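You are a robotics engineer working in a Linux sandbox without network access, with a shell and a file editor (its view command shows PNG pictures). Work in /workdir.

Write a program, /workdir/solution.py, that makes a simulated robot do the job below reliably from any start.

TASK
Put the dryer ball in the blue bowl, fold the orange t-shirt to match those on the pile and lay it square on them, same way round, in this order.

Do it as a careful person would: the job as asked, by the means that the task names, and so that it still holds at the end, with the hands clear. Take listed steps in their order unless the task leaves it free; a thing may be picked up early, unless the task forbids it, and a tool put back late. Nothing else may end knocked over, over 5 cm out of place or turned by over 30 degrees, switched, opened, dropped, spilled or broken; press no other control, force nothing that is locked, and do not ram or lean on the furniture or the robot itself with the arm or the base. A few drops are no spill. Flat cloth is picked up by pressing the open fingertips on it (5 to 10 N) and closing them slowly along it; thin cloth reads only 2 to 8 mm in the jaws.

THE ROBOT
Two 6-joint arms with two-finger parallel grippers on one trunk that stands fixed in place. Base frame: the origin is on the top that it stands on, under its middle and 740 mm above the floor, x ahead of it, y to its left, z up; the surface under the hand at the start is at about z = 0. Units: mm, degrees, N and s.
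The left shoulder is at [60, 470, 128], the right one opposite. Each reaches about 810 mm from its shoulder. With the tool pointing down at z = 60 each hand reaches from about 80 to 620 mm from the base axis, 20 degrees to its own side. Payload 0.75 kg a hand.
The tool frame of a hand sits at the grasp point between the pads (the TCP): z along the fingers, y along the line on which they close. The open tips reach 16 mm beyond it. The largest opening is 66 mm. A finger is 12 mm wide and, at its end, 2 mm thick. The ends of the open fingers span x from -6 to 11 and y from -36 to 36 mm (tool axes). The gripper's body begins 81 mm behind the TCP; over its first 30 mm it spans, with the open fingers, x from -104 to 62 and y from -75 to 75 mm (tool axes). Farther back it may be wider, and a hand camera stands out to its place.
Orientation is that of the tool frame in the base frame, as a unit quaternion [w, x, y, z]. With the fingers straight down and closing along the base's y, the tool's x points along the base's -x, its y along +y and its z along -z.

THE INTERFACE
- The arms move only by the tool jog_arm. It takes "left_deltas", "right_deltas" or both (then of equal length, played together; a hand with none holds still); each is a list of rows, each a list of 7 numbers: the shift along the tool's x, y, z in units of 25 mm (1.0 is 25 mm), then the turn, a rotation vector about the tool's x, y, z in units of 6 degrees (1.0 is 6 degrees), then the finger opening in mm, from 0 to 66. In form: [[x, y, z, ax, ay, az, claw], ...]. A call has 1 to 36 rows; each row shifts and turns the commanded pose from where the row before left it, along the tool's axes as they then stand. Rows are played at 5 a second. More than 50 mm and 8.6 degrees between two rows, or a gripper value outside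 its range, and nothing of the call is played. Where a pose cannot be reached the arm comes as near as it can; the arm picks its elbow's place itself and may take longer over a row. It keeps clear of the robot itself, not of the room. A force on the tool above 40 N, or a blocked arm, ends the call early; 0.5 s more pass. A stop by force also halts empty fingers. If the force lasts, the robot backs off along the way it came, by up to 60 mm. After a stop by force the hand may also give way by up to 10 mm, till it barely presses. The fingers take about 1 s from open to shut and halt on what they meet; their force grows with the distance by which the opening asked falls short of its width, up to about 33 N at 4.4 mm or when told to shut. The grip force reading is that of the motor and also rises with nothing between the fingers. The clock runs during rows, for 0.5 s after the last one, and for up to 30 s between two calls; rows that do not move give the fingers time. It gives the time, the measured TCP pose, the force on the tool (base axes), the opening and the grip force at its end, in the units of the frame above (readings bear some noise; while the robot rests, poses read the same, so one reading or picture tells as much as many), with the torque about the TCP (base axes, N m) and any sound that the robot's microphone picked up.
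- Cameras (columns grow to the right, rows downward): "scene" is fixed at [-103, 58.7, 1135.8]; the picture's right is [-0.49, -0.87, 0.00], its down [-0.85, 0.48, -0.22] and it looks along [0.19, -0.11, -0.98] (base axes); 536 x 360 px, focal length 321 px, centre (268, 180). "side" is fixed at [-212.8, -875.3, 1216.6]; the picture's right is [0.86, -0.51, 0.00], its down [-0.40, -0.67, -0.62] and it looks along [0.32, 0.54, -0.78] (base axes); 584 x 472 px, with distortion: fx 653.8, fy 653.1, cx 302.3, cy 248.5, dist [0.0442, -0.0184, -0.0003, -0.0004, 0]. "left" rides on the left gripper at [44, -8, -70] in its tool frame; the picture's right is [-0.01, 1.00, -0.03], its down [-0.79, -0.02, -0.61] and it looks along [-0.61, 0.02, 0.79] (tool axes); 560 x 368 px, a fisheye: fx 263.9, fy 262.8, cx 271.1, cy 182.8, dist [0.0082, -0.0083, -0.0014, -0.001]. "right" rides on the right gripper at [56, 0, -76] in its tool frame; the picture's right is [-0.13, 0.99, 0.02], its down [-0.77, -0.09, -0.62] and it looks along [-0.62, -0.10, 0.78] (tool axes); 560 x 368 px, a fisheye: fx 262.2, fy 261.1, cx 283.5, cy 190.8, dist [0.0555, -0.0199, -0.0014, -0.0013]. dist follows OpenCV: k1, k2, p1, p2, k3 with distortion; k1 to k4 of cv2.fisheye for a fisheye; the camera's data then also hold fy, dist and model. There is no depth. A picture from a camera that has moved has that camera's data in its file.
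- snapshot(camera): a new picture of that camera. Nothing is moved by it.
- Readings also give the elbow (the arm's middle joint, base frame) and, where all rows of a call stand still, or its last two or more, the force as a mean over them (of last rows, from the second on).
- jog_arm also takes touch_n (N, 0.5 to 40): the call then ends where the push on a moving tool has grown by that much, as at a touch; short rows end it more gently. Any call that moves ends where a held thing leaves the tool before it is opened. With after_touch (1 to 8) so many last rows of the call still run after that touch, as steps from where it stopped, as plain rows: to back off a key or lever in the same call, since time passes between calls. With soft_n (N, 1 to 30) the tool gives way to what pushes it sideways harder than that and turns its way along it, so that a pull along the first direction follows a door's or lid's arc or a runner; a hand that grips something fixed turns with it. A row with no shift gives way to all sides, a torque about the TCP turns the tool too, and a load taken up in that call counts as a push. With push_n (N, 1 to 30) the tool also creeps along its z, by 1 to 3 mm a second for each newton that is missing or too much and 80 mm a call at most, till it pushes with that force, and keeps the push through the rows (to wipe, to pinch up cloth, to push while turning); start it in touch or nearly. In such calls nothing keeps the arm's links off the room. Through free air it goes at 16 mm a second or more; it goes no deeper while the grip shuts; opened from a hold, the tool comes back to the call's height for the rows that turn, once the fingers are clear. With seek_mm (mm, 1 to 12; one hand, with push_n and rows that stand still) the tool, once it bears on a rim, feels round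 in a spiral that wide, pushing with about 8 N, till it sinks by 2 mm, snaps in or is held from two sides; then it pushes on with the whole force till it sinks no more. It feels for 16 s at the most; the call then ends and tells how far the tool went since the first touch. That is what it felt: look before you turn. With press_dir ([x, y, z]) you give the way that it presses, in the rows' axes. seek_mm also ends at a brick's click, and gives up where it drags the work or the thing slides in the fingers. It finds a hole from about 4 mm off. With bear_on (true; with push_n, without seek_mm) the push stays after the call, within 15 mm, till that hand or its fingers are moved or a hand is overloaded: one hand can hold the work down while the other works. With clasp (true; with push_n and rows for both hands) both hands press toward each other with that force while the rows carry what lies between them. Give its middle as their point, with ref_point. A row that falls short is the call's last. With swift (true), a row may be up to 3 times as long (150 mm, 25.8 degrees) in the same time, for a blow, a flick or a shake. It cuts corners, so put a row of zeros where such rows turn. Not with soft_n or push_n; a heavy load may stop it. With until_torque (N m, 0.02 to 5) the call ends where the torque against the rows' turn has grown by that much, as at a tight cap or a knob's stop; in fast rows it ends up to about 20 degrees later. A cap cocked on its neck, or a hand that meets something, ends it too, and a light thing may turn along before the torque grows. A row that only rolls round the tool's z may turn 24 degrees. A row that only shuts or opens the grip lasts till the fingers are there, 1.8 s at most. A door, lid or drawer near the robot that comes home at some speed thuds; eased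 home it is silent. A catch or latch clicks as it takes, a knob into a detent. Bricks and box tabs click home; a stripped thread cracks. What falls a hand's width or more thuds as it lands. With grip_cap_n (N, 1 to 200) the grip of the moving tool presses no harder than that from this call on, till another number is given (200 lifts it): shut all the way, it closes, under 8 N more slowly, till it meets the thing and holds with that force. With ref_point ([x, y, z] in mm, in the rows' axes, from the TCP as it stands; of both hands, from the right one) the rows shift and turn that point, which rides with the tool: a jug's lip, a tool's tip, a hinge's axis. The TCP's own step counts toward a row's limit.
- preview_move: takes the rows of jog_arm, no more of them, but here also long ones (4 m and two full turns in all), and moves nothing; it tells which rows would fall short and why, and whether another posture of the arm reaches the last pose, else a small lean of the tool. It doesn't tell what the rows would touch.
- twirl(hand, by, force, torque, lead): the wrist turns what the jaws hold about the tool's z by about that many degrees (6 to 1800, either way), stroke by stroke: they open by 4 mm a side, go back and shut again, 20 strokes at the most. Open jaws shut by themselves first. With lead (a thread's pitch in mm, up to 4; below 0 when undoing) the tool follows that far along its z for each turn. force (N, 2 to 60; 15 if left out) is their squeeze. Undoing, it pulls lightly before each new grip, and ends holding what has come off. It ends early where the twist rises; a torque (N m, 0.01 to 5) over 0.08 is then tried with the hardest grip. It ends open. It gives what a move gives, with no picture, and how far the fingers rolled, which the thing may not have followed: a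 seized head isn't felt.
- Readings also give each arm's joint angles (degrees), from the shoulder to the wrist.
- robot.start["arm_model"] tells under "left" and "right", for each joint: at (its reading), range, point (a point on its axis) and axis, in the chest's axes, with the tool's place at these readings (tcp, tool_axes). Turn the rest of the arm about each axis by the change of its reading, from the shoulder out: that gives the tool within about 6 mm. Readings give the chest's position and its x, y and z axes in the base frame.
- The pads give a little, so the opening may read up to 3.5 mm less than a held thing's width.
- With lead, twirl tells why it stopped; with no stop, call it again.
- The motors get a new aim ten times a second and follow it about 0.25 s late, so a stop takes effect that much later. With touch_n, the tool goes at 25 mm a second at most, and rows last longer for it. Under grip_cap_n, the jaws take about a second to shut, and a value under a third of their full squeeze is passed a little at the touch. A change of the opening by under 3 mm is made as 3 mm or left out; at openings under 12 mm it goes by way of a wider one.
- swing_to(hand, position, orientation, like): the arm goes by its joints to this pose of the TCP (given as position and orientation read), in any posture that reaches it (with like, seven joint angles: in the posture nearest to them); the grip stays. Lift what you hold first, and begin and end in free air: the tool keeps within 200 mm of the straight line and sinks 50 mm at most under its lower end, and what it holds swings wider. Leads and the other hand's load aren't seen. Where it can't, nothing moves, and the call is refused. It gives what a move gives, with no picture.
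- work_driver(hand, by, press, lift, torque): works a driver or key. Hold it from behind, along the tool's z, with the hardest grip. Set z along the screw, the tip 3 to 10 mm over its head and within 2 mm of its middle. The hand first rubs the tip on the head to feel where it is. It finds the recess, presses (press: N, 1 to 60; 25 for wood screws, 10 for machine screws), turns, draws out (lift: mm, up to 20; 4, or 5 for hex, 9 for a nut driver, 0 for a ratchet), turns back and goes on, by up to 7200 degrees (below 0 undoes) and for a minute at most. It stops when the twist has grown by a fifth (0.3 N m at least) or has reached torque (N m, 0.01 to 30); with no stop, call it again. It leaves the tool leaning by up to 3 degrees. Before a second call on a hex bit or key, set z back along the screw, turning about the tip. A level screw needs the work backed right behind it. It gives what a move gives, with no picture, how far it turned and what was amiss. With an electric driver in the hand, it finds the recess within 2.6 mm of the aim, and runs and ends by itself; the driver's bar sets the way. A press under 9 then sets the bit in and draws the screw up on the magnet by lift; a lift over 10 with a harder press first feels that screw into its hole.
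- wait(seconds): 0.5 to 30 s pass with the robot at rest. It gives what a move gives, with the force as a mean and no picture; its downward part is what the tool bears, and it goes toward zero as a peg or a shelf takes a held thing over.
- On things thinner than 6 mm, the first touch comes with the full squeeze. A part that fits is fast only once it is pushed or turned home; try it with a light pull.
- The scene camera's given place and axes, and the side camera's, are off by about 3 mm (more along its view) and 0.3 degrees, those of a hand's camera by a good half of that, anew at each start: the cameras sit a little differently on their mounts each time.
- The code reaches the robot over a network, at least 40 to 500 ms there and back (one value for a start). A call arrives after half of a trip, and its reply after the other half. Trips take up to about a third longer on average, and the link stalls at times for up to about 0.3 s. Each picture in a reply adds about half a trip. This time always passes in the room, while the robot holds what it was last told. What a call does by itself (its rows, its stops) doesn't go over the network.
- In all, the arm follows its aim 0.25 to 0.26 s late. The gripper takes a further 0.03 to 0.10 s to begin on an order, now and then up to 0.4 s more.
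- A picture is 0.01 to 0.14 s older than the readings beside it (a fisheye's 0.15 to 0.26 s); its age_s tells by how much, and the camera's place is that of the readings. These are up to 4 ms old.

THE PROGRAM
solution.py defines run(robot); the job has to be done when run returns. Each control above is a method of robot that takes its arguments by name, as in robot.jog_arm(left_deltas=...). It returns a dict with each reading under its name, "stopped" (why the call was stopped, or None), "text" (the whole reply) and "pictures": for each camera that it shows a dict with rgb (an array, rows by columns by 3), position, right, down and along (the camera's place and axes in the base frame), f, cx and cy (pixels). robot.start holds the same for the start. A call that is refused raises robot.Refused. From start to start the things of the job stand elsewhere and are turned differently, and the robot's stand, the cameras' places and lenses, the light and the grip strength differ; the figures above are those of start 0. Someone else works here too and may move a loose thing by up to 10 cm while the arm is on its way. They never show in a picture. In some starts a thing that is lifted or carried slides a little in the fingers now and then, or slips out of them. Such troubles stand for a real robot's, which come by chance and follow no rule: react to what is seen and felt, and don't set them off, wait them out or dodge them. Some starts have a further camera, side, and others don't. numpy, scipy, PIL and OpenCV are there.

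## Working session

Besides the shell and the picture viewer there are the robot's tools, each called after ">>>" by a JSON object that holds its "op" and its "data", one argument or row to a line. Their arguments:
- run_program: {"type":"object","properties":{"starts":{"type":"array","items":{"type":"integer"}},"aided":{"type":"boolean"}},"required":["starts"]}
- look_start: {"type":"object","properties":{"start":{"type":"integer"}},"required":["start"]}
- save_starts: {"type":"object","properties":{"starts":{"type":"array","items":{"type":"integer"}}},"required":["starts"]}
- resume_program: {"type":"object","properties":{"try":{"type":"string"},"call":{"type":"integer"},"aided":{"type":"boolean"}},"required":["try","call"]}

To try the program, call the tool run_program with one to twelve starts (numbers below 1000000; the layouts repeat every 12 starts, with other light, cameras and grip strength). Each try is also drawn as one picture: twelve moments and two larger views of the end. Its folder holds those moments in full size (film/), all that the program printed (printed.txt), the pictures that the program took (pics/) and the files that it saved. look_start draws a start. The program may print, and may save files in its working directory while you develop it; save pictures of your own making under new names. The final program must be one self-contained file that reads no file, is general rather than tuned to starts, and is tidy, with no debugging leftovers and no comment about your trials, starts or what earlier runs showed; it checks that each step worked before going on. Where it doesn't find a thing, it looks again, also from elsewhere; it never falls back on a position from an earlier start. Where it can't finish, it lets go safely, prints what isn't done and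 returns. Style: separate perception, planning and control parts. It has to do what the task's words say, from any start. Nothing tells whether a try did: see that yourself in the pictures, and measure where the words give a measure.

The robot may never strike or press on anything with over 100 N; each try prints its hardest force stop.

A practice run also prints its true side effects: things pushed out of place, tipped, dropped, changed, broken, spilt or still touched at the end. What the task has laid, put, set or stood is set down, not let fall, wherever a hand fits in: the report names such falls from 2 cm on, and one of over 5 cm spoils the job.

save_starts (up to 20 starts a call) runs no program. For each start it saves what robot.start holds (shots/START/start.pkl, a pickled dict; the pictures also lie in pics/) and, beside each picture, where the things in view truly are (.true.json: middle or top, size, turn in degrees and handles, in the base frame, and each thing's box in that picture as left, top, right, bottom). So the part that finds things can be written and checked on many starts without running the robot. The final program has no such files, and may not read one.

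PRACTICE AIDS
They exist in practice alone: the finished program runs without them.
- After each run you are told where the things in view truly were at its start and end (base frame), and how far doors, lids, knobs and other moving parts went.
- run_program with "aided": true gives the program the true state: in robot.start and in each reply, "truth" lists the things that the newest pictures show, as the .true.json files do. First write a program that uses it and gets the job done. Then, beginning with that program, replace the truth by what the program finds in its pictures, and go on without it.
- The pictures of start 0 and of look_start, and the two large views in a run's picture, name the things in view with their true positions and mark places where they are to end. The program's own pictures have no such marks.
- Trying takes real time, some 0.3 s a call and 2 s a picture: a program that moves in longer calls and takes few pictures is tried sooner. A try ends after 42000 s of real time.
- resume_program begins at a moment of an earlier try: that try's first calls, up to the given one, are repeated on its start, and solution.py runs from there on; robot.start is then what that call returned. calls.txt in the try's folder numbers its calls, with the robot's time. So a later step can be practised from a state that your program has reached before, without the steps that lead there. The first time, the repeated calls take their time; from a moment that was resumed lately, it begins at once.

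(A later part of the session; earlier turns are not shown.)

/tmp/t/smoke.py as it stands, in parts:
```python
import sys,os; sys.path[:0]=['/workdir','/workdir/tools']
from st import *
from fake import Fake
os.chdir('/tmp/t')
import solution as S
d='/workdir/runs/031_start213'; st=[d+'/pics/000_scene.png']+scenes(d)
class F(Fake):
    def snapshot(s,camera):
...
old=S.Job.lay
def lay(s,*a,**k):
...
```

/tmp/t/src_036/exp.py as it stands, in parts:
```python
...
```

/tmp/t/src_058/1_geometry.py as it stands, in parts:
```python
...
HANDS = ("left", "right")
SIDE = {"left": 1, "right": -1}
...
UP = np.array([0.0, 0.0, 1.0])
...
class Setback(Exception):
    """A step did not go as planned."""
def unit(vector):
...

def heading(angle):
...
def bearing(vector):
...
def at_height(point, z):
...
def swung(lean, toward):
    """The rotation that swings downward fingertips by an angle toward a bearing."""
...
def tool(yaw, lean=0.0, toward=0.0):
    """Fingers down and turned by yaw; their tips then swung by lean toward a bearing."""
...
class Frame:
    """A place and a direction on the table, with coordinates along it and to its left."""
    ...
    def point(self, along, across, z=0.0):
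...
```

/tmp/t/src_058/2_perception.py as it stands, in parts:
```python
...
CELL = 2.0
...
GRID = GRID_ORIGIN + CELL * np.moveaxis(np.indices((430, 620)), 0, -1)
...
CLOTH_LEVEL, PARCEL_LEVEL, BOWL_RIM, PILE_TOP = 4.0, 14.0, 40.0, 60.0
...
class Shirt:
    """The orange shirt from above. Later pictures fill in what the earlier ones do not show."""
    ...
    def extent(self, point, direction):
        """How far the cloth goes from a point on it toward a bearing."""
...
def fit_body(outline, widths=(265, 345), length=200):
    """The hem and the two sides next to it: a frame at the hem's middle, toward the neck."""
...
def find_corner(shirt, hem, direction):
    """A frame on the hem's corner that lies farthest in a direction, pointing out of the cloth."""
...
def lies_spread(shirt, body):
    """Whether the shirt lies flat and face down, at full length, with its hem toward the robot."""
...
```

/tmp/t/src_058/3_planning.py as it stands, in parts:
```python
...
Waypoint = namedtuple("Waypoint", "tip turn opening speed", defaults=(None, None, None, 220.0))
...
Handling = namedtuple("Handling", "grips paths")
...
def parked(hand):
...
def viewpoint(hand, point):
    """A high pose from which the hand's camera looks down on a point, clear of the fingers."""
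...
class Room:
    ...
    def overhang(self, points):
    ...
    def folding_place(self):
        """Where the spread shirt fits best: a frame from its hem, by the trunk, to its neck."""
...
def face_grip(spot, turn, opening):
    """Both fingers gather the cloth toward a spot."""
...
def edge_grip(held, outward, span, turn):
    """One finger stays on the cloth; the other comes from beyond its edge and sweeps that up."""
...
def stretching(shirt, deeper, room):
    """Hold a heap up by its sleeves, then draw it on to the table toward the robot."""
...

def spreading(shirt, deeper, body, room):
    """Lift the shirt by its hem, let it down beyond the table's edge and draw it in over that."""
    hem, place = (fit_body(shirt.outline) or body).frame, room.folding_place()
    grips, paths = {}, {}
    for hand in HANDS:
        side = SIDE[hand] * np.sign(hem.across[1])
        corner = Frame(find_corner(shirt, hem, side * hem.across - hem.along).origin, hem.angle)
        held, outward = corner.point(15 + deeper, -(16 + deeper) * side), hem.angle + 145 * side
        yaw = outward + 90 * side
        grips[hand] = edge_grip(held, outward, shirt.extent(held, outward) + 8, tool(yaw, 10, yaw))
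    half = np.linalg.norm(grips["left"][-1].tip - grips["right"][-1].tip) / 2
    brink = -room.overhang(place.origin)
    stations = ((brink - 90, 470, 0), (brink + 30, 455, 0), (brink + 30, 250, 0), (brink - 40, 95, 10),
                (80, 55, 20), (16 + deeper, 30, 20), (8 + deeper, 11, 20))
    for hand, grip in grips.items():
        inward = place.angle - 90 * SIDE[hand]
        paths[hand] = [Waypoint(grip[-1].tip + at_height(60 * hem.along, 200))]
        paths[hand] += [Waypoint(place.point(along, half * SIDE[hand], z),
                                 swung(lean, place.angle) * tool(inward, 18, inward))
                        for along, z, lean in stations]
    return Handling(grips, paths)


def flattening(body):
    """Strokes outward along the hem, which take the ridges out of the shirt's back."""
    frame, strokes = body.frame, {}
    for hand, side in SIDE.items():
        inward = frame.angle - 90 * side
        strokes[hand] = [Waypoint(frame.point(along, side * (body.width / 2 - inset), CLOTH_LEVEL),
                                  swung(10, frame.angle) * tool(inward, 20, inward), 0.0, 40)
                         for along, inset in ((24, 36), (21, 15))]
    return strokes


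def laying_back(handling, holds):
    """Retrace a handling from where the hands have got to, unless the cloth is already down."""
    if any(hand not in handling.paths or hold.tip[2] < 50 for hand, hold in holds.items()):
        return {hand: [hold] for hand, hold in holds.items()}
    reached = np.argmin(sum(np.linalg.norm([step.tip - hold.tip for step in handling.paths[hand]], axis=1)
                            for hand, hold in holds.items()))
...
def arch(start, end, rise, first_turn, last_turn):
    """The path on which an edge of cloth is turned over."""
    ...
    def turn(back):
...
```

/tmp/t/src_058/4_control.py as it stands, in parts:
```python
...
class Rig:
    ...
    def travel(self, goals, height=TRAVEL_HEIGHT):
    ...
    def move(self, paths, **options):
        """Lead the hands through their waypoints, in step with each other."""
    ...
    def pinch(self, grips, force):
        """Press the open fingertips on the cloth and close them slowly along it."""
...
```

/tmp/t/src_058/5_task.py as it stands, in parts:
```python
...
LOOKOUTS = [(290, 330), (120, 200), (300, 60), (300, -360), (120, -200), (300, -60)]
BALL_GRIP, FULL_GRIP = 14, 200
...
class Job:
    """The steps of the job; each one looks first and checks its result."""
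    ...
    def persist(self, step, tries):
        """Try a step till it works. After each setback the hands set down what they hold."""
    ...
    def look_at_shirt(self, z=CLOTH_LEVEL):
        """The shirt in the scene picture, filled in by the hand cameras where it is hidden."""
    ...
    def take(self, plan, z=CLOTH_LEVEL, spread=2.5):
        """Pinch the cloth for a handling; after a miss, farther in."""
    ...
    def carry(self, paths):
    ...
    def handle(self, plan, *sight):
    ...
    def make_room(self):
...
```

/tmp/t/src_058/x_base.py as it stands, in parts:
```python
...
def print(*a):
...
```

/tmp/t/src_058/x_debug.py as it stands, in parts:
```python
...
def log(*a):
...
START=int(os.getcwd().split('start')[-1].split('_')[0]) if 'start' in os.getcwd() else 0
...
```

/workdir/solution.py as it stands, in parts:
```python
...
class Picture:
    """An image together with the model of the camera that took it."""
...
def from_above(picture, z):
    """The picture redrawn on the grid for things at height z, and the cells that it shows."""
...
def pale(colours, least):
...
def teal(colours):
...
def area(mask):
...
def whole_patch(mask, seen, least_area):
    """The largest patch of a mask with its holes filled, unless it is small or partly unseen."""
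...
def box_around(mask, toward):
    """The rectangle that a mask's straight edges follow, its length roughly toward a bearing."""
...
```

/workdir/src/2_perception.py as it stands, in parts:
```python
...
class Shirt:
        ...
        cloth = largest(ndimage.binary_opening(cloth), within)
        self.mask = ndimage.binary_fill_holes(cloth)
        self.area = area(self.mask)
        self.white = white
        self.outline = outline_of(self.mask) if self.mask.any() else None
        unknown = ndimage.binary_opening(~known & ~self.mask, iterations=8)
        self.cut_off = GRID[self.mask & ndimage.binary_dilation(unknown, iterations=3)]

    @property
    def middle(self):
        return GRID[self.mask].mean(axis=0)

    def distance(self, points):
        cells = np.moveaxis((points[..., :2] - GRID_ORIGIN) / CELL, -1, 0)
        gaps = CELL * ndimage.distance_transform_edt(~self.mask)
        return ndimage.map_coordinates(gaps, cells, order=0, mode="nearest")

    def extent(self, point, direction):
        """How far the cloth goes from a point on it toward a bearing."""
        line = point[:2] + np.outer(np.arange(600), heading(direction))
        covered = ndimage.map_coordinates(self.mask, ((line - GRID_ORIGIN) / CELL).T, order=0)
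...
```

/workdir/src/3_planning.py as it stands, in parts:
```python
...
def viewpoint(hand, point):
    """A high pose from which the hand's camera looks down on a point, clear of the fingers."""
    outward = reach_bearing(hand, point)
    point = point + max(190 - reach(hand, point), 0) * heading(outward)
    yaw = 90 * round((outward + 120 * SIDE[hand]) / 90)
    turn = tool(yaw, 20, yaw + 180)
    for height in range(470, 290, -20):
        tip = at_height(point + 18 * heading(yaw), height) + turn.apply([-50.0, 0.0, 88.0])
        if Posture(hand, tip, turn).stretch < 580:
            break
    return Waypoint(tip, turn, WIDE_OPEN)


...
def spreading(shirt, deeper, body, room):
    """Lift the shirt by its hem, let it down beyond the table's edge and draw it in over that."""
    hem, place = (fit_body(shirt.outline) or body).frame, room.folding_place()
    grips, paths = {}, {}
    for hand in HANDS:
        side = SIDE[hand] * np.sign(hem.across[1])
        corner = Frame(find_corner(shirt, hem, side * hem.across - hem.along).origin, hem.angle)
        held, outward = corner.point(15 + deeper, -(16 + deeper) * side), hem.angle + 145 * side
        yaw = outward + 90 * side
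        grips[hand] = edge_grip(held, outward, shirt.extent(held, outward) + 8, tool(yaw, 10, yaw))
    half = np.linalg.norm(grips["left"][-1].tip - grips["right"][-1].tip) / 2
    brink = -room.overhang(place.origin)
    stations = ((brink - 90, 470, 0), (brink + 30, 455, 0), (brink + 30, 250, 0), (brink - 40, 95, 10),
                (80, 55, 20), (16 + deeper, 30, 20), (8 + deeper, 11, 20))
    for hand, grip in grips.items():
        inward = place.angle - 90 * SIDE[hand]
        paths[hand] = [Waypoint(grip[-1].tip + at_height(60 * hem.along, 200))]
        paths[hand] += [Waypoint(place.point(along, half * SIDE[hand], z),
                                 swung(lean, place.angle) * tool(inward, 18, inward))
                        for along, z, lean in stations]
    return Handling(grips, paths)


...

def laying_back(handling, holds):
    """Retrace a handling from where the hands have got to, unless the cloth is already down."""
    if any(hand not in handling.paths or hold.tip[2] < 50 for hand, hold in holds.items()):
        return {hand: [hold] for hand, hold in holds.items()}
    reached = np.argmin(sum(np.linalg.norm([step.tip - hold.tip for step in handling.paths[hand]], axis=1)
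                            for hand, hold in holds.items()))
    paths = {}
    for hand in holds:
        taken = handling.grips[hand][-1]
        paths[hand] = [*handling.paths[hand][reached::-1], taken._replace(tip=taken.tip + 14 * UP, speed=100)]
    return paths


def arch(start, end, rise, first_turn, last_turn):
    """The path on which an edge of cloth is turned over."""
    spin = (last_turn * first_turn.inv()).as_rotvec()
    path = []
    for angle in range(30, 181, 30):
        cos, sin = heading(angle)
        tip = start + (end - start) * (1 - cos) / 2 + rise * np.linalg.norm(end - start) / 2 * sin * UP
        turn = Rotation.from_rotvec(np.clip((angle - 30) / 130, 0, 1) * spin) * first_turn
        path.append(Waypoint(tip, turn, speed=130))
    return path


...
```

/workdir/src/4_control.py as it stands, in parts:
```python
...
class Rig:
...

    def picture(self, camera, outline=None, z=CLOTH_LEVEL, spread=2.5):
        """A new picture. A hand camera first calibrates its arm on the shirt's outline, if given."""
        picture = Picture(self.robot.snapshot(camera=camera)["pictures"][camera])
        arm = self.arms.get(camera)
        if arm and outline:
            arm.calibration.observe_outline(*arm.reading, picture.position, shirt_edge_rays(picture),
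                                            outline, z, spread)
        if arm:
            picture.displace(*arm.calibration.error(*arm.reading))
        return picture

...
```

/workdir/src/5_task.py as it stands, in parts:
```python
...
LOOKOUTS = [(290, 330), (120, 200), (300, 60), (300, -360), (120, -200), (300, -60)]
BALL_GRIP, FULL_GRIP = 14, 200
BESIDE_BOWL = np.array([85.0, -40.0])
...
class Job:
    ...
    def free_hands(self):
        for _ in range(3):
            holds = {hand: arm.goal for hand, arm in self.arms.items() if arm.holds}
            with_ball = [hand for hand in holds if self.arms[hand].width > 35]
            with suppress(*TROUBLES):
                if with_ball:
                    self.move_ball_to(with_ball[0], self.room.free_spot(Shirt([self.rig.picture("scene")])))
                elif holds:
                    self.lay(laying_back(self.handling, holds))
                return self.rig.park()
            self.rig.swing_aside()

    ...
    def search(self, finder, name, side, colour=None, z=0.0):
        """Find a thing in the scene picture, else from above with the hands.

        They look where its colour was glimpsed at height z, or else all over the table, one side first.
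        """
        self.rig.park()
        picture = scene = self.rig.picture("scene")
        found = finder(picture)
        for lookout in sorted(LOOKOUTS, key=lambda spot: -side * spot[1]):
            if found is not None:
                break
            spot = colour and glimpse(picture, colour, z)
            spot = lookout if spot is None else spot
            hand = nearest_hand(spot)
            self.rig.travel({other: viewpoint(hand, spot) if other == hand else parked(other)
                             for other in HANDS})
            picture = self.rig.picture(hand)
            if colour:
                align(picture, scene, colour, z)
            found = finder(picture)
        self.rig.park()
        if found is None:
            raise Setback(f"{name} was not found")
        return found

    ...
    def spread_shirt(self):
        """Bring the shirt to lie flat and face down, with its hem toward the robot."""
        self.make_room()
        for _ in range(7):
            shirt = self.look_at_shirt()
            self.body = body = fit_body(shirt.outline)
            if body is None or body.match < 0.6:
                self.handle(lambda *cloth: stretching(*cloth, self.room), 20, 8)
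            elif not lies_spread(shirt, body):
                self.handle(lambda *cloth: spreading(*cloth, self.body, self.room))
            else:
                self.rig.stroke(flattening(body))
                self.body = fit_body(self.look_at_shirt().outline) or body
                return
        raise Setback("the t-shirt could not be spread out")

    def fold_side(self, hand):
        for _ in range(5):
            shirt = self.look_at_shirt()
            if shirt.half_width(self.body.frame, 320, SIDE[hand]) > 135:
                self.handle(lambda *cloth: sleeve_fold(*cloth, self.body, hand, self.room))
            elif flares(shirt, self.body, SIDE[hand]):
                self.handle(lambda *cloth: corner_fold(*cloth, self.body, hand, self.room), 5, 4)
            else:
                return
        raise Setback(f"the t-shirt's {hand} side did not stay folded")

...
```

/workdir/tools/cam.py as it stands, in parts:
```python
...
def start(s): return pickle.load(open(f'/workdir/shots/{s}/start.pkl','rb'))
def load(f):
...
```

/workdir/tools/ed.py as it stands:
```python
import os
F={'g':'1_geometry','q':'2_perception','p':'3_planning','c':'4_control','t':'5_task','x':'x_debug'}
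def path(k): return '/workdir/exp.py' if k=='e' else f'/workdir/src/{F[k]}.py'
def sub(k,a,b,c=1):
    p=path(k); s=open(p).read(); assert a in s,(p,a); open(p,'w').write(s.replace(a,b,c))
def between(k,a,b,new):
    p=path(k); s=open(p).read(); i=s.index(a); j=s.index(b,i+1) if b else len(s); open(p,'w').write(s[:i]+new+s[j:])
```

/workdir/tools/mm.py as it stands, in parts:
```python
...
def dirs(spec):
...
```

View /workdir/v/a.png

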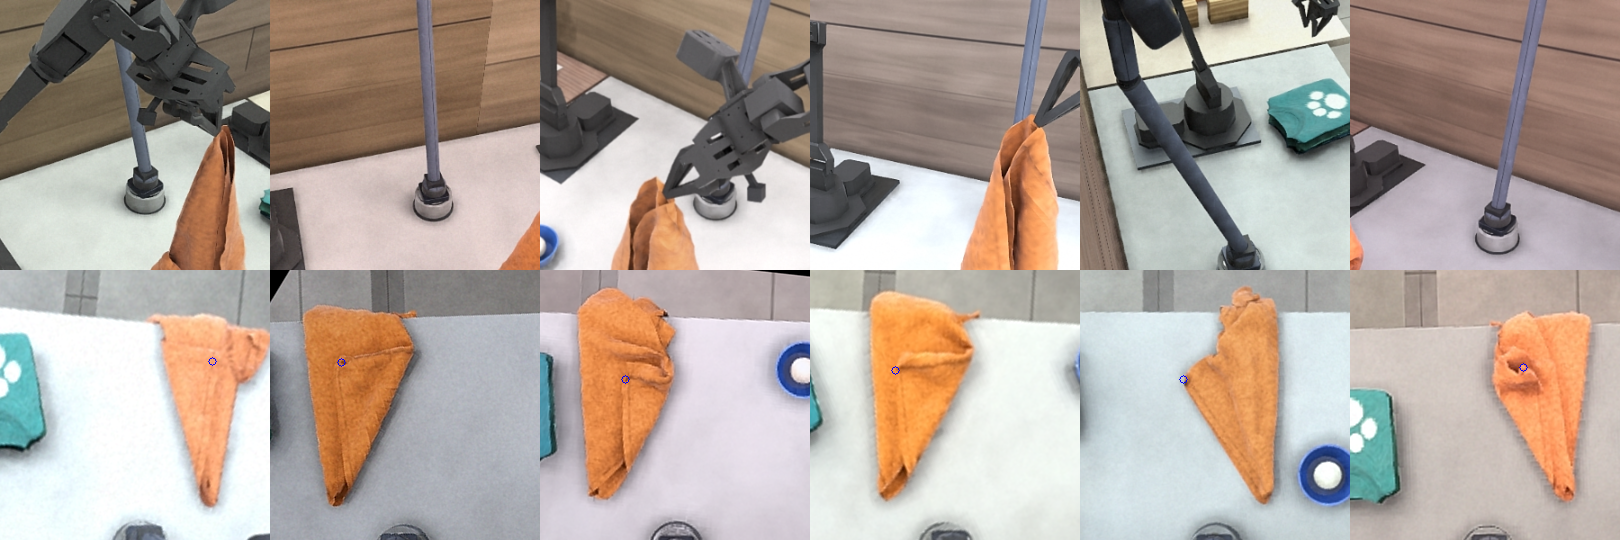

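```bash
cd /workdir; grep -l "pile was not found" runs/*/log.txt; grep -n "SETBACK" -B14 runs/058_start386/log.txt | cut -c1-130; sed -n 172,246p src/2_perception.py; ls runs/058_start386/pics | grep png | head -40 | tr '\n' ' '
```

```text
runs/058_start386/log.txt
1-[1 2s/2] get_bearings/swing_aside l[340 500 197] e[ 53 479 4] F[8 0 4] w66.0 L1 | r[ 403 -277 202] e[-1 0 6] F[1 0 0] w66.0 L1
2-[2 4s/3] get_bearings/swing_aside l[340 499 197] e[ 0 -1 -1] F[8 0 4] w66.0 L1 | r[ 340 -499 197] e[ -63 -222 1] F[ 7 -1 2] w66.
3-[4 9s/8] locate_pile/search l[265 348 366] e[ 0 2 -5] F[ 1 0 -4] w66.0 L20 | r[ 340 -499 197] e[ 0 1 -1] F[ 6 -1 2] w66.0 L0
4-[6 12s/11] locate_pile/search l[273 388 370] e[-1 1 0] F[ 6 -1 7] w66.0 L20 | r[ 340 -499 197] e[ 0 1 -1] F[7 0 4] w66.0 L0
5-[8 16s/15] locate_pile/search l[277 388 370] e[0 1 0] F[ 6 -1 8] w66.0 L20 | r[ 340 -499 197] e[ 0 1 -1] F[7 1 3] w66.0 L0
6-[10 19s/18] locate_pile/search l[278 391 371] e[-1 1 0] F[6 0 7] w66.0 L20 | r[ 340 -499 197] e[ 0 1 -1] F[7 0 3] w66.0 L0
7-[12 22s/21] locate_pile/search l[279 390 370] e[-1 2 0] F[ 5 -1 8] w66.0 L20 | r[ 340 -499 197] e[ 0 1 -1] F[7 0 3] w66.0 L0
8-[14 26s/25] locate_pile/search l[278 389 371] e[-1 1 1] F[ 5 -1 7] w66.0 L20 | r[ 340 -499 197] e[ 0 1 -1] F[7 0 3] w66.0 L0
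9-[16 30s/29] search/park l[338 499 201] e[-2 -1 3] F[1 0 4] w66.0 L0
10:SETBACK the pile was not found ['survey', 'locate_pile', 'move', 'search']
def glimpse(picture, colour, z):
    """The middle of the largest patch of a colour, even if the picture shows only part of it."""
    colours, seen = from_above(picture, z)
    patch = largest(ndimage.binary_opening(colour(colours) & seen, iterations=2))
    return GRID[patch].mean(axis=0) if area(patch) > 1500 else None


def align(picture, scene, colour, z):
    """Shift a hand's picture so that a thing's top lies where the scene picture shows part of it."""
    def top_in(view):
        colours, seen = from_above(view, z)
        light = colours.max(axis=2)
        patch = largest(ndimage.binary_opening(colour(colours) & seen), BETWEEN_ARMS)
        lit = 0.75 * np.percentile(light[patch], 70) if patch.any() else 0
        return patch & (light > lit), patch | (seen & (light > 0.5))

    (known, shown), (own, _) = top_in(scene), top_in(picture)
    if min(area(known), area(own)) > 4000:
        weights = np.float32(2 * known - (shown & ndimage.binary_dilation(known, iterations=10)))
        steps = CELL * np.arange(15, -16, -1)
        shifts = level_points(steps, steps, 0).reshape(-1, 3)
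        scores = cv2.matchTemplate(np.float32(np.pad(own, 15)), weights, cv2.TM_CCORR).ravel()
        picture.displace(np.zeros(3), shifts[np.argmax(scores - 3 * np.linalg.norm(shifts, axis=1))])


def find_bowl(picture):
    colours, seen = from_above(picture, BOWL_RIM)
    patch = whole_patch(deep_blue(colours), seen, 4000)
    if patch is None:
        return None
    centre, radius = cv2.minEnclosingCircle(outline_of(patch).points.astype(np.float32))
    hull = cv2.contourArea(cv2.convexHull(GRID[patch].astype(np.float32)))
    return Round(np.array(centre), radius) if hull > 0.75 * np.pi * radius**2 else None


def ball_in_bowl(picture):
    """Whether the bowl holds the ball; None if the picture does not show the bowl."""
    bowl = find_bowl(picture)
    if bowl is None:
        return None
    inside = pale(from_above(picture, BOWL_RIM)[0], 0.7) & (bowl.distance(GRID) < -6)
    return area(ndimage.binary_opening(inside, iterations=3)) > 800


def find_pile(picture):
    """The pile's top shirt, with its frame pointing from the collar to the fold."""
    colours, seen = from_above(picture, PILE_TOP)
    stack = whole_patch(teal(colours), seen, 30000)
    if stack is None:
        return None
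    light = colours[..., 1]
    top = whole_patch(stack & (light > 0.75 * np.median(light[stack])), seen, 28000)
    if top is None or area(top & pale(colours, 0.7)) < 500:
        return None
    toward_print = GRID[top & pale(colours, 0.7)].mean(axis=0) - GRID[top].mean(axis=0)
    pile = box_around(top, bearing(toward_print))
    return pile if area(top) > 0.87 * pile.length * pile.width else None


def find_front_edge(picture):
    """A frame on the table's front edge, pointing outward."""
    colours = balanced(picture)
    distances, angles = np.arange(380, 600, 2), np.arange(-10, 10.1, 0.5)
    votes = np.zeros((len(angles), len(distances)))
    for row, angle in zip(votes, angles):
        points = level_points(distances, range(-500, 500, 8), 0)
        points[..., :2] = Frame((0, 0), angle).to_world(points[..., :2])
        pixels = picture.project(points)
        strip, seen = sampled(colours, pixels), picture.shows(pixels)
        step = np.abs(strip[6:] - strip[:-6]).max(axis=2)
        valid = seen[6:] & seen[:-6] & pale(strip[:-6], 0.7)
        row[3:-3] = (np.tanh(step / 0.1) * valid).sum(axis=1) / (valid.sum(axis=1) + 30)
    votes = ndimage.gaussian_filter(votes, 1.0)
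    angle, distance = np.unravel_index(np.argmax(votes), votes.shape)
    edge = Frame(distances[distance] * heading(angles[angle]), angles[angle])
000_left.png 000_right.png 000_scene.png 000_side.png 003_scene.png 005_left.png 008_left.png 010_left.png 013_left.png 015_left.png 018_left.png 023_scene.png 025_left.png 028_left.png 030_left.png 033_scene.png 034_scene.png 035_scene.png 036_scene.png 067_scene.png 068_scene.png 070_left.png 073_left.png 075_left.png 078_scene.png 079_scene.png 080_scene.png 082_right.png 084_scene.png 086_left.png 099_scene.png 101_right.png 107_scene.png 114_scene.png 115_scene.png 117_left.png 119_left.png 122_left.png 124_scene.png 125_scene.png 
```

```bash
cd /workdir/tools; cat > /tmp/t/v58b.py <<'E'
import sys; sys.path.insert(0,'/workdir/tools'); sys.path.insert(0,'/workdir')
from st import *
import solution as S
S.log=lambda *a:0
d='/workdir/runs/058_start386/pics/'
ims=[]
for n in ('003_scene','008_left','030_left'):
    p=S.Picture(load(d+n+'.png')); c,seen=S.from_above(p,S.PILE_TOP)
    stack=S.whole_patch(S.teal(c),seen,30000)
    m=S.teal(c)&seen; v=np.uint8(np.clip(c[...,::-1]*190,0,255)); w=np.dstack([m*120]*3).astype(np.uint8)
    if stack is not None:
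        light=c[...,1]; raw=stack&(light>0.75*np.median(light[stack])); t=S.whole_patch(raw,seen,0)
        b=S.box_around(t,0); print(n,S.area(stack),S.area(t),S.area(t&S.pale(c,.7)),b,S.area(t)/b.length/b.width); w[t]=255
    else: print(n,None)
    ims+=[cv2.resize(a[170:370,390:590][::-1,::-1],(270,270)) for a in (v,w)]
cv2.imwrite('/workdir/v/a.png',np.hstack(ims))
E
rm -f ../v/a.png; python /tmp/t/v58b.py; cd ..; for r in 053 054 055 057; do for d in runs/${r}_*; do echo -n "$(grep -c 'locate_pile/search' $d/log.txt)/$(grep -c 'found the pile' $d/log.txt) "; done; echo; done
```

```text
003_scene None
008_left None
030_left 31152.0 31020.0 5840.0 Box(frame=F([308.5 379.3],5.3), length=np.float64(205.01092237063764), width=np.float64(170.61731343465817)) 0.8868326924290784
0/5 0/5 0/5 0/7 0/5 0/5 0/5 4/5 0/5 0/4 0/4 0/5 
0/5 0/5 0/5 0/7 0/5 0/5 0/5 0/5 5/5 0/4 4/4 0/5 
5/5 0/5 0/6 0/5 0/10 0/5 4/5 0/5 0/5 0/4 5/5 7/6 
0/5 0/7 6/5 0/5 17/6 0/5 0/5 0/5 0/5 4/4 0/4 0/4 
```

View /workdir/v/a.png

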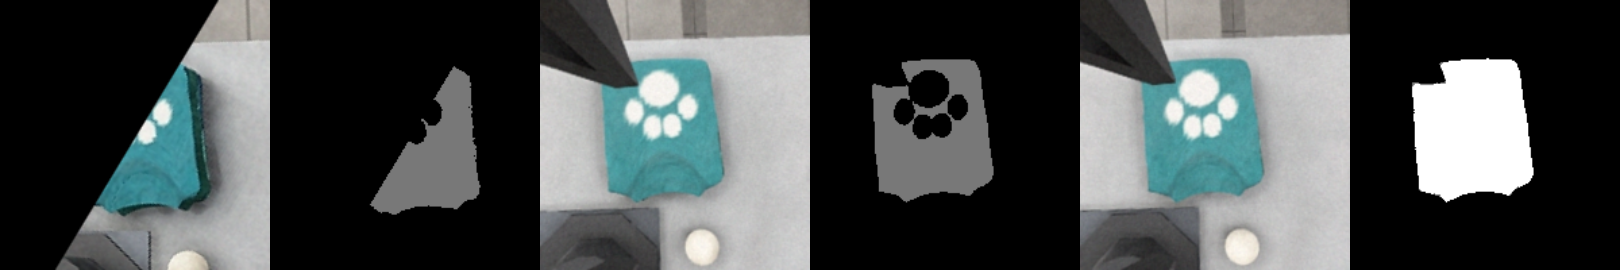

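```bash
cd /workdir/tools; cat > /tmp/t/mount.py <<'E'
import sys; sys.path.insert(0,'/workdir/tools'); sys.path.insert(0,'/workdir')
from st import *
import pickle, solution as S
from scipy.spatial.transform import Rotation as R
out={'left':[],'right':[]}
for f in glob.glob('/workdir/shots/*/start.pkl'):
    s=pickle.load(open(f,'rb'))
    for h in out:
        w,x,y,z=s[h+'_orientation']; r=R.from_quat([x,y,z,w]); p=s['pictures'][h]
        out[h].append(np.r_[r.inv().apply(np.array(p['position'])-s[h+'_position']),100*r.inv().apply(p['along'])])
for h,v in out.items(): print(h,np.min(v,0),np.median(v,0),np.max(v,0))
for d in dirs('57')+dirs('55'):
    fs=sorted(glob.glob(d+'/pics/*left.png'))
    n=sum('locate_pile/search' in l for l in open(d+'/log.txt'))
    if n:
        tip,r=pickle.load(open(d+'/st/5.pkl','rb'))['left'][4]; p=load(fs[1])
        print(d[-3:],n,r.inv().apply(np.array(p['position'])-tip)+S.TCP_TO_TIP,100*r.inv().apply(p['along']))
E
python /tmp/t/mount.py; grep -n "class Picture" -A48 ../src/1_geometry.py; grep -n "viewpoint" ../src/[1-5]*.py /tmp/t/pl.py /tmp/t/smoke.py
```

```text
left [ 42.9  -9.2 -75.8 -63.9  -3.5  76.7] [ 48.   -4.  -72.  -57.3   3.6  81.7] [ 53.9   2.3 -69.4 -50.   10.   86.4]
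right [ 40.8  -2.1 -75.9 -64.1 -10.8  76.7] [ 48.    3.8 -71.7 -58.4  -3.2  80.9] [ 55.3   9.7 -69.2 -49.9   4.2  86.3]
383 6 [ 49.   -4.5 -76. ] [-54.7   3.2  83.6]
386 17 [ 51.6  -8.9 -74.4] [-50.6  -0.4  86.2]
392 4 [ 54.    0.7 -74.4] [-50.3   0.6  86.4]
368 5 [ 48.7  -6.  -70. ] [-56.2   2.8  82.7]
377 4 [ 47.2  -7.3 -72.2] [-60.6   6.7  79.3]
382 5 [ 47.4  -2.3 -74.1] [-57.1  -0.4  82.1]
383 7 [ 49.   -4.7 -75.9] [-54.7   3.4  83.6]
168:class Picture:
169-    """An image together with the model of the camera that took it."""
170-
171-    def __init__(self, data):
172-        self.rgb = np.asarray(data["rgb"], np.float32)
173-        self.position = np.array(data["position"], float)
174-        self.axes = np.array([data["right"], data["down"], data["along"]], float)
175-        self.focal = np.array([data["f"], data.get("fy", data["f"])], float)
176-        self.centre = np.array([data["cx"], data["cy"]], float) - 0.5
177-        self.fisheye = data.get("model") == "fisheye"
178-        self.dist = np.array(data.get("dist", np.zeros(5)), float)
179-
180-    def displace(self, spin, shift):
181-        self.position = self.position + shift + np.cross(spin, self.position)
182-        self.axes = Rotation.from_rotvec(spin).apply(self.axes)
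183-
184-    def project(self, points):
185-        """Pixels of the points; far outside the image for those that the lens does not show."""
186-        x, y, z = np.moveaxis((np.asarray(points, float) - self.position) @ self.axes.T, -1, 0)
187-        k = self.dist
188-        radius = np.maximum(np.hypot(x, y), 1e-9)
189-        angle = np.arctan2(radius, z)
190-        if self.fisheye:
191-            scale = angle * np.polyval([*k[3::-1], 1.0], angle**2) / radius
192-            a, b = x * scale, y * scale
193-        else:
194-            x, y = x / np.maximum(z, 1.0), y / np.maximum(z, 1.0)
195-            r2 = x * x + y * y
196-            scale = 1 + r2 * (k[0] + r2 * (k[1] + r2 * k[4]))
197-            a = x * scale + 2 * k[2] * x * y + k[3] * (r2 + 2 * x * x)
198-            b = y * scale + 2 * k[3] * x * y + k[2] * (r2 + 2 * y * y)
199-        pixels = np.stack([a, b], -1) * self.focal + self.centre
200-        return np.where((angle < 0.98)[..., None], pixels, -1e4)
201-
202-    def shows(self, pixels, margin=2):
203-        size = np.array(self.rgb.shape[1::-1])
204-        return np.all((pixels >= margin) & (pixels <= size - 1 - margin), axis=-1)
205-
206-    def rays(self, pixels):
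207-        points = ((np.asarray(pixels, float) - self.centre) / self.focal).reshape(-1, 1, 2)
208-        undistort = cv2.fisheye.undistortPoints if self.fisheye else cv2.undistortPoints
209-        flat = undistort(points, np.eye(3), self.dist).reshape(-1, 2)
210-        rays = np.column_stack([flat, np.ones(len(flat))]) @ self.axes
211-        return rays / np.linalg.norm(rays, axis=1, keepdims=True)
212-
213-
../src/3_planning.py:69:def viewpoint(hand, point):
../src/5_task.py:68:            self.rig.travel({other: viewpoint(hand, spot) if other == hand else parked(other)
../src/5_task.py:109:            self.rig.travel({hand: viewpoint(hand, np.clip(spot, (170, -400), (330, 400)))})
```

```bash
cd /workdir/tools; python - <<'E'
from ed import *
sub('p','''def viewpoint(hand, point):
    """A high pose from which the hand's camera looks down on a point, clear of the fingers."""''','''def viewpoint(hand, point, aside=0.0):
    """A high pose from which the hand's camera looks down on a point, between the open fingers."""''')
sub('p','''    for height in range(470, 290, -20):
        tip = at_height(point + 18 * heading(yaw), height) + turn.apply([-50.0, 0.0, 88.0])
''','''    from_camera = turn.apply([-50.0, -(12 + aside) * SIDE[hand], 88.0])
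    for height in range(470, 290, -20):
        tip = at_height(point + 18 * heading(yaw), height) + from_camera
''')
sub('t','''BALL_GRIP, FULL_GRIP''','''# Each further look at the same spot is taken a step aside, since a finger may hide part of the thing.
SIDESTEPS = [0, 0, 30, -30, 55, -55]
BALL_GRIP, FULL_GRIP''')
sub('t','''        for lookout in sorted(LOOKOUTS, key=lambda spot: -side * spot[1]):''','''        for lookout, aside in zip(sorted(LOOKOUTS, key=lambda spot: -side * spot[1]), SIDESTEPS):''')
sub('t','viewpoint(hand, spot) if other','viewpoint(hand, spot, aside) if other')
E
```

```text
(no output)
```

```bash
cd /workdir/tools; python - <<'E'
from ed import *
between('p','def spreading(','def flattening(','''def spreading(shirt, deeper, body, room):
    """Take the shirt by the corners of its hem, to spread it."""
    hem, grips = (fit_body(shirt.outline) or body).frame, {}
    for hand in HANDS:
        side = SIDE[hand] * np.sign(hem.across[1])
        corner = Frame(find_corner(shirt, hem, side * hem.across - hem.along).origin, hem.angle)
        held, outward = corner.point(15 + deeper, -(16 + deeper) * side), hem.angle + 145 * side
        yaw = outward + 90 * side
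        grips[hand] = edge_grip(held, outward, shirt.extent(held, outward) + 8, tool(yaw, 10, yaw))
    return over_the_edge(grips, 60 * hem.along, room)


def catching_up(shirt, deeper, holder, hold, room):
    """Take the hem again after one hand has drawn the shirt in alone: a cone with the hem on top."""
    free, side = other_hand(holder), -SIDE[holder]
    cloth = GRID[shirt.mask]
    ring = cloth[np.abs(np.linalg.norm(cloth - hold.tip[:2], axis=1) - 235 + deeper) < CELL]
    flank = ring[np.argmax(side * ring[:, 1])]
    spot = flank + 60 * heading(bearing(ring.mean(axis=0) - flank))
    return over_the_edge({holder: [hold], free: face_grip(spot, tool(-45 * side), 36.0)}, np.zeros(2), room)


def over_the_edge(grips, lead, room):
    """Lift the hem, let the shirt down beyond the table's edge and draw it in over that."""
    place, paths = room.folding_place(), {}
    half = np.linalg.norm(grips["left"][-1].tip - grips["right"][-1].tip) / 2
    brink = -room.overhang(place.origin)
    stations = ((brink - 90, 470, 0), (brink + 30, 455, 0), (brink + 30, 250, 0), (brink - 40, 95, 10),
                (80, 55, 20), (16, 30, 20), (8, 11, 20))
    for hand, grip in grips.items():
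        inward = place.angle - 90 * SIDE[hand]
        paths[hand] = [Waypoint(grip[-1].tip + at_height(lead, 200))]
        paths[hand] += [Waypoint(place.point(along, half * SIDE[hand], z),
                                 swung(lean, place.angle) * tool(inward, 18, inward))
                        for along, z, lean in stations]
    return Handling(grips, paths)


''')
E
sed -n 1,60p ../src/1_geometry.py; sed -n 20,62p ../src/3_planning.py
```

```text
"""Put the dryer ball in the bowl, then spread, fold and stack the orange t-shirt.

Lengths are in mm and angles in degrees. Places are given in the world frame: the base frame
as the scene camera sees it, with the table top at z = 0.
"""
from collections import namedtuple
from contextlib import suppress
from itertools import product, takewhile

import cv2
import numpy as np
from scipy import ndimage
from scipy.spatial import cKDTree
from scipy.spatial.transform import Rotation

# ======================================================================================
# Geometry
# ======================================================================================

HANDS = ("left", "right")
SIDE = {"left": 1, "right": -1}
SHOULDER = {"left": np.array([60.0, 470.0, 128.0]), "right": np.array([60.0, -470.0, 128.0])}
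UPPER_ARM, FOREARM, WRIST_TO_TIP = 305.9, 300.0, 215.7
TCP_TO_TIP = np.array([0.0, 0.0, 16.0])
UP = np.array([0.0, 0.0, 1.0])
TRUNK_RADIUS = 55.0
# Outer points of the gripper's body, in tool axes from the fingertips.
GRIPPER_BODY = np.array([(-104, 0, -97), (-50, 0, -97), (0, 75, -97), (0, -75, -97), (62, 0, -97)], float)


class Setback(Exception):
    """A step did not go as planned."""


def unit(vector):
    return np.asarray(vector, float) / max(np.linalg.norm(vector), 1e-9)


def heading(angle):
    return np.array([np.cos(np.radians(angle)), np.sin(np.radians(angle))])


def bearing(vector):
    return float(np.degrees(np.arctan2(vector[1], vector[0])))


def wrapped(angle, period=360.0):
    return (angle + period / 2) % period - period / 2


def at_height(point, z):
    return np.array([point[0], point[1], z], float)


def swung(lean, toward):
    """The rotation that swings downward fingertips by an angle toward a bearing."""
    x, y = heading(toward)
    return Rotation.from_rotvec([lean * y, -lean * x, 0.0], degrees=True)




def nearest_hand(point):
    return min(HANDS, key=lambda hand: reach(hand, point))


def yaw_closing_along(hand, point, direction, roll=0.0):
    """Of the two yaws that close the fingers along a bearing, the one nearer to a wrist roll."""
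    wanted = reach_bearing(hand, point) + roll
    return wanted + wrapped(direction - 90 - wanted, 180)


def clears_trunk(hand, tip, turn, opening):
    """Whether fingertips, gripper and forearm keep clear of the trunk, which thins upward."""
    fingertips = tip + turn.apply([(0, side * opening / 2, 0) for side in (1, -1)])
    forearm = np.linspace(*Posture(hand, tip, turn).pivots[2:4], 12)
    return all(np.linalg.norm(points[:, :2], axis=1).min() > least for points, least in (
        (fingertips, TRUNK_RADIUS + 20), (tip + turn.apply(GRIPPER_BODY), TRUNK_RADIUS), (forearm, 40)))


def standing_turn(hand, spot, closing, least_lean=0, opening=36.0):
    """A turn with both fingertips on the table, closing as nearly along a bearing as reach allows."""
    def awkwardness(option):
        side, skew, lean = option
        return abs(skew) + 0.7 * lean + 0.03 * abs(wrapped(closing + side - reach_bearing(hand, spot)))

    sides = [side for side in (90, -90) if not least_lean or heading(closing + side)[1] * SIDE[hand] < 0]
    tip = at_height(spot, 0)
    beyond = tip + at_height(12 * heading(reach_bearing(hand, spot)), 0)
    for side, skew, lean in sorted(product(sides, range(-60, 61, 5), range(least_lean, 43, 2)),
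                                   key=awkwardness):
        turn = tool(closing + side + skew, lean, closing + side + skew)
        if Posture(hand, beyond, turn).feasible() and clears_trunk(hand, tip, turn, opening):
            return turn
    raise Setback(f"the {hand} hand cannot stand at {np.round(spot[:2])}")


def share_out(things, places):
    """Give one of two things to each hand, so that the arms do not cross."""
    def effort(hands):
        return sum(reach(hand, place) ** 2 for hand, place in zip(hands, places))
    return dict(zip(min((HANDS, HANDS[::-1]), key=effort), things))
```

```bash
cd /workdir/tools; python - <<'E'
from ed import *
sub('p','over_the_edge(grips, 60 * hem.along, room)','over_the_edge(grips, deeper, 60 * hem.along, room)')
between('p','def catching_up(','    """Lift the hem, let','''def catching_up(shirt, deeper, holds, room):
    """Take the hem again after one hand has drawn the shirt in alone, as a cone with the hem on top."""
    (holder, hold), = holds.items()
    side, cloth = -SIDE[holder], GRID[shirt.mask]
    ring = cloth[np.abs(np.linalg.norm(cloth - hold.tip[:2], axis=1) - (235 - deeper)) < CELL]
    flank = ring[np.argmax(side * ring[:, 1])]
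    grip = face_grip(flank + 60 * unit(ring.mean(axis=0) - flank), tool(-45 * side), 36.0)
    return over_the_edge({hand: [hold] if hand == holder else grip for hand in HANDS}, 10, (0, 0), room)


def over_the_edge(grips, deeper, lead, room):
''')
sub('p','(16, 30, 20), (8, 11, 20))','(16 + deeper, 30, 20), (8 + deeper, 11, 20))')
between('p','def laying_back(','def arch(','''def progress(handling, holds):
    """The index of the waypoint that the hands have got to."""
    return np.argmin(sum(np.linalg.norm([step.tip - hold.tip for step in handling.paths[hand]], axis=1)
                         for hand, hold in holds.items()))


def going_on(handling, holds):
    return {hand: handling.paths[hand][progress(handling, holds):] for hand in holds}


def laying_back(handling, holds):
    """Retrace a handling from where the hands have got to, unless the cloth is already down."""
    if any(hand not in handling.paths or hold.tip[2] < 50 for hand, hold in holds.items()):
        return {hand: [hold] for hand, hold in holds.items()}
    reached, paths = progress(handling, holds), {}
    for hand in holds:
        taken = handling.grips[hand][-1]
        paths[hand] = [*handling.paths[hand][reached::-1], taken._replace(tip=taken.tip + 14 * UP, speed=100)]
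    return paths


''')
sub('t','''            holds = {hand: arm.goal for hand, arm in self.arms.items() if arm.holds}
''','''            holds = self.rig.holds
''')
sub('c','''    def picture(self, camera''','''    @property
    def holds(self):
        return {hand: arm.goal for hand, arm in self.arms.items() if arm.holds}

    def picture(self, camera''')
sub('t','''                self.handle(lambda *cloth: spreading(*cloth, self.body, self.room))
''','''                self.draw_over_edge()
''')
sub('t','''    def fold_side(self, hand):''','''    def draw_over_edge(self):
        """Spread the shirt by its hem. If a corner slips out on high, the other hand goes on alone."""
        handling = self.take(lambda *cloth: spreading(*cloth, self.body, self.room))
        try:
            self.lay(handling.paths)
        except Setback:
            holds = self.rig.holds
            if len(holds) != 1 or not 0 < progress(handling, holds) < 4:
                raise
            self.take_hem_again(self.carry(going_on(handling, holds)))

    def take_hem_again(self, holds):
        free, = set(HANDS) - set(holds)
        self.rig.travel({free: parked(free)})
        shirt = Shirt([self.rig.picture("scene")], PARCEL_LEVEL)
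        handling = catching_up(shirt, 0, holds, self.room)
        grip = handling.grips[free]
        self.rig.travel({free: grip[0]._replace(tip=grip[0].tip + 60 * UP)})
        self.rig.pinch({free: grip}, 7.0)
        self.handling = handling
        self.lay(handling.paths)

    def fold_side(self, hand):''')
E
cd ..; cat > exp.py <<'E'
ONCE=[]
_lay=Job.lay
def lay(j,paths):
    if traceback.extract_stack()[-2].name=='draw_over_edge' and not ONCE:
        ONCE.append(1)
        j.rig.move({k:p[:2] for k,p in paths.items()})
        lost=HANDS[1-START%2]
        j.rig.move({lost:[Waypoint(opening=40.)]*3}); log('DROPPED',lost,j.rig.robot.n)
        raise Setback('test')
    _lay(j,paths)
Job.lay=lay
def go(robot):
    j=Job(robot); rig=j.rig
    j.persist(j.get_bearings,2); j.persist(j.put_ball_in_bowl,5); j.make_room()
    n=0
    for _ in range(5):
        sh=j.look_at_shirt(); j.body=b=fit_body(sh.outline)
        if b and b.match>0.6:
            log('NOTE spread',lies_spread(sh,b),sh.area/b.width**2)
            if n==2: break
            j.draw_over_edge(); n+=1
        elif n: break
        else: j.handle(lambda *cloth: stretching(*cloth, j.room), 20, 8)
E
./mk; cd tools; python /tmp/t/smoke.py | tail -3 | cut -c1-200
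```

```text
unused ['real_run']
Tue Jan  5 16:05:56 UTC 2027
body Body(frame=F([ 63.1 -16.4],3.0), width=np.float64(309.78304153629244), match=np.float64(0.9071443794768025))
body Body(frame=F([ 65.  -36.7],3.0), width=np.float64(268.85799977322165), match=np.float64(0.6214073232591005))
NOTE spread False 1.4449545997393387
```

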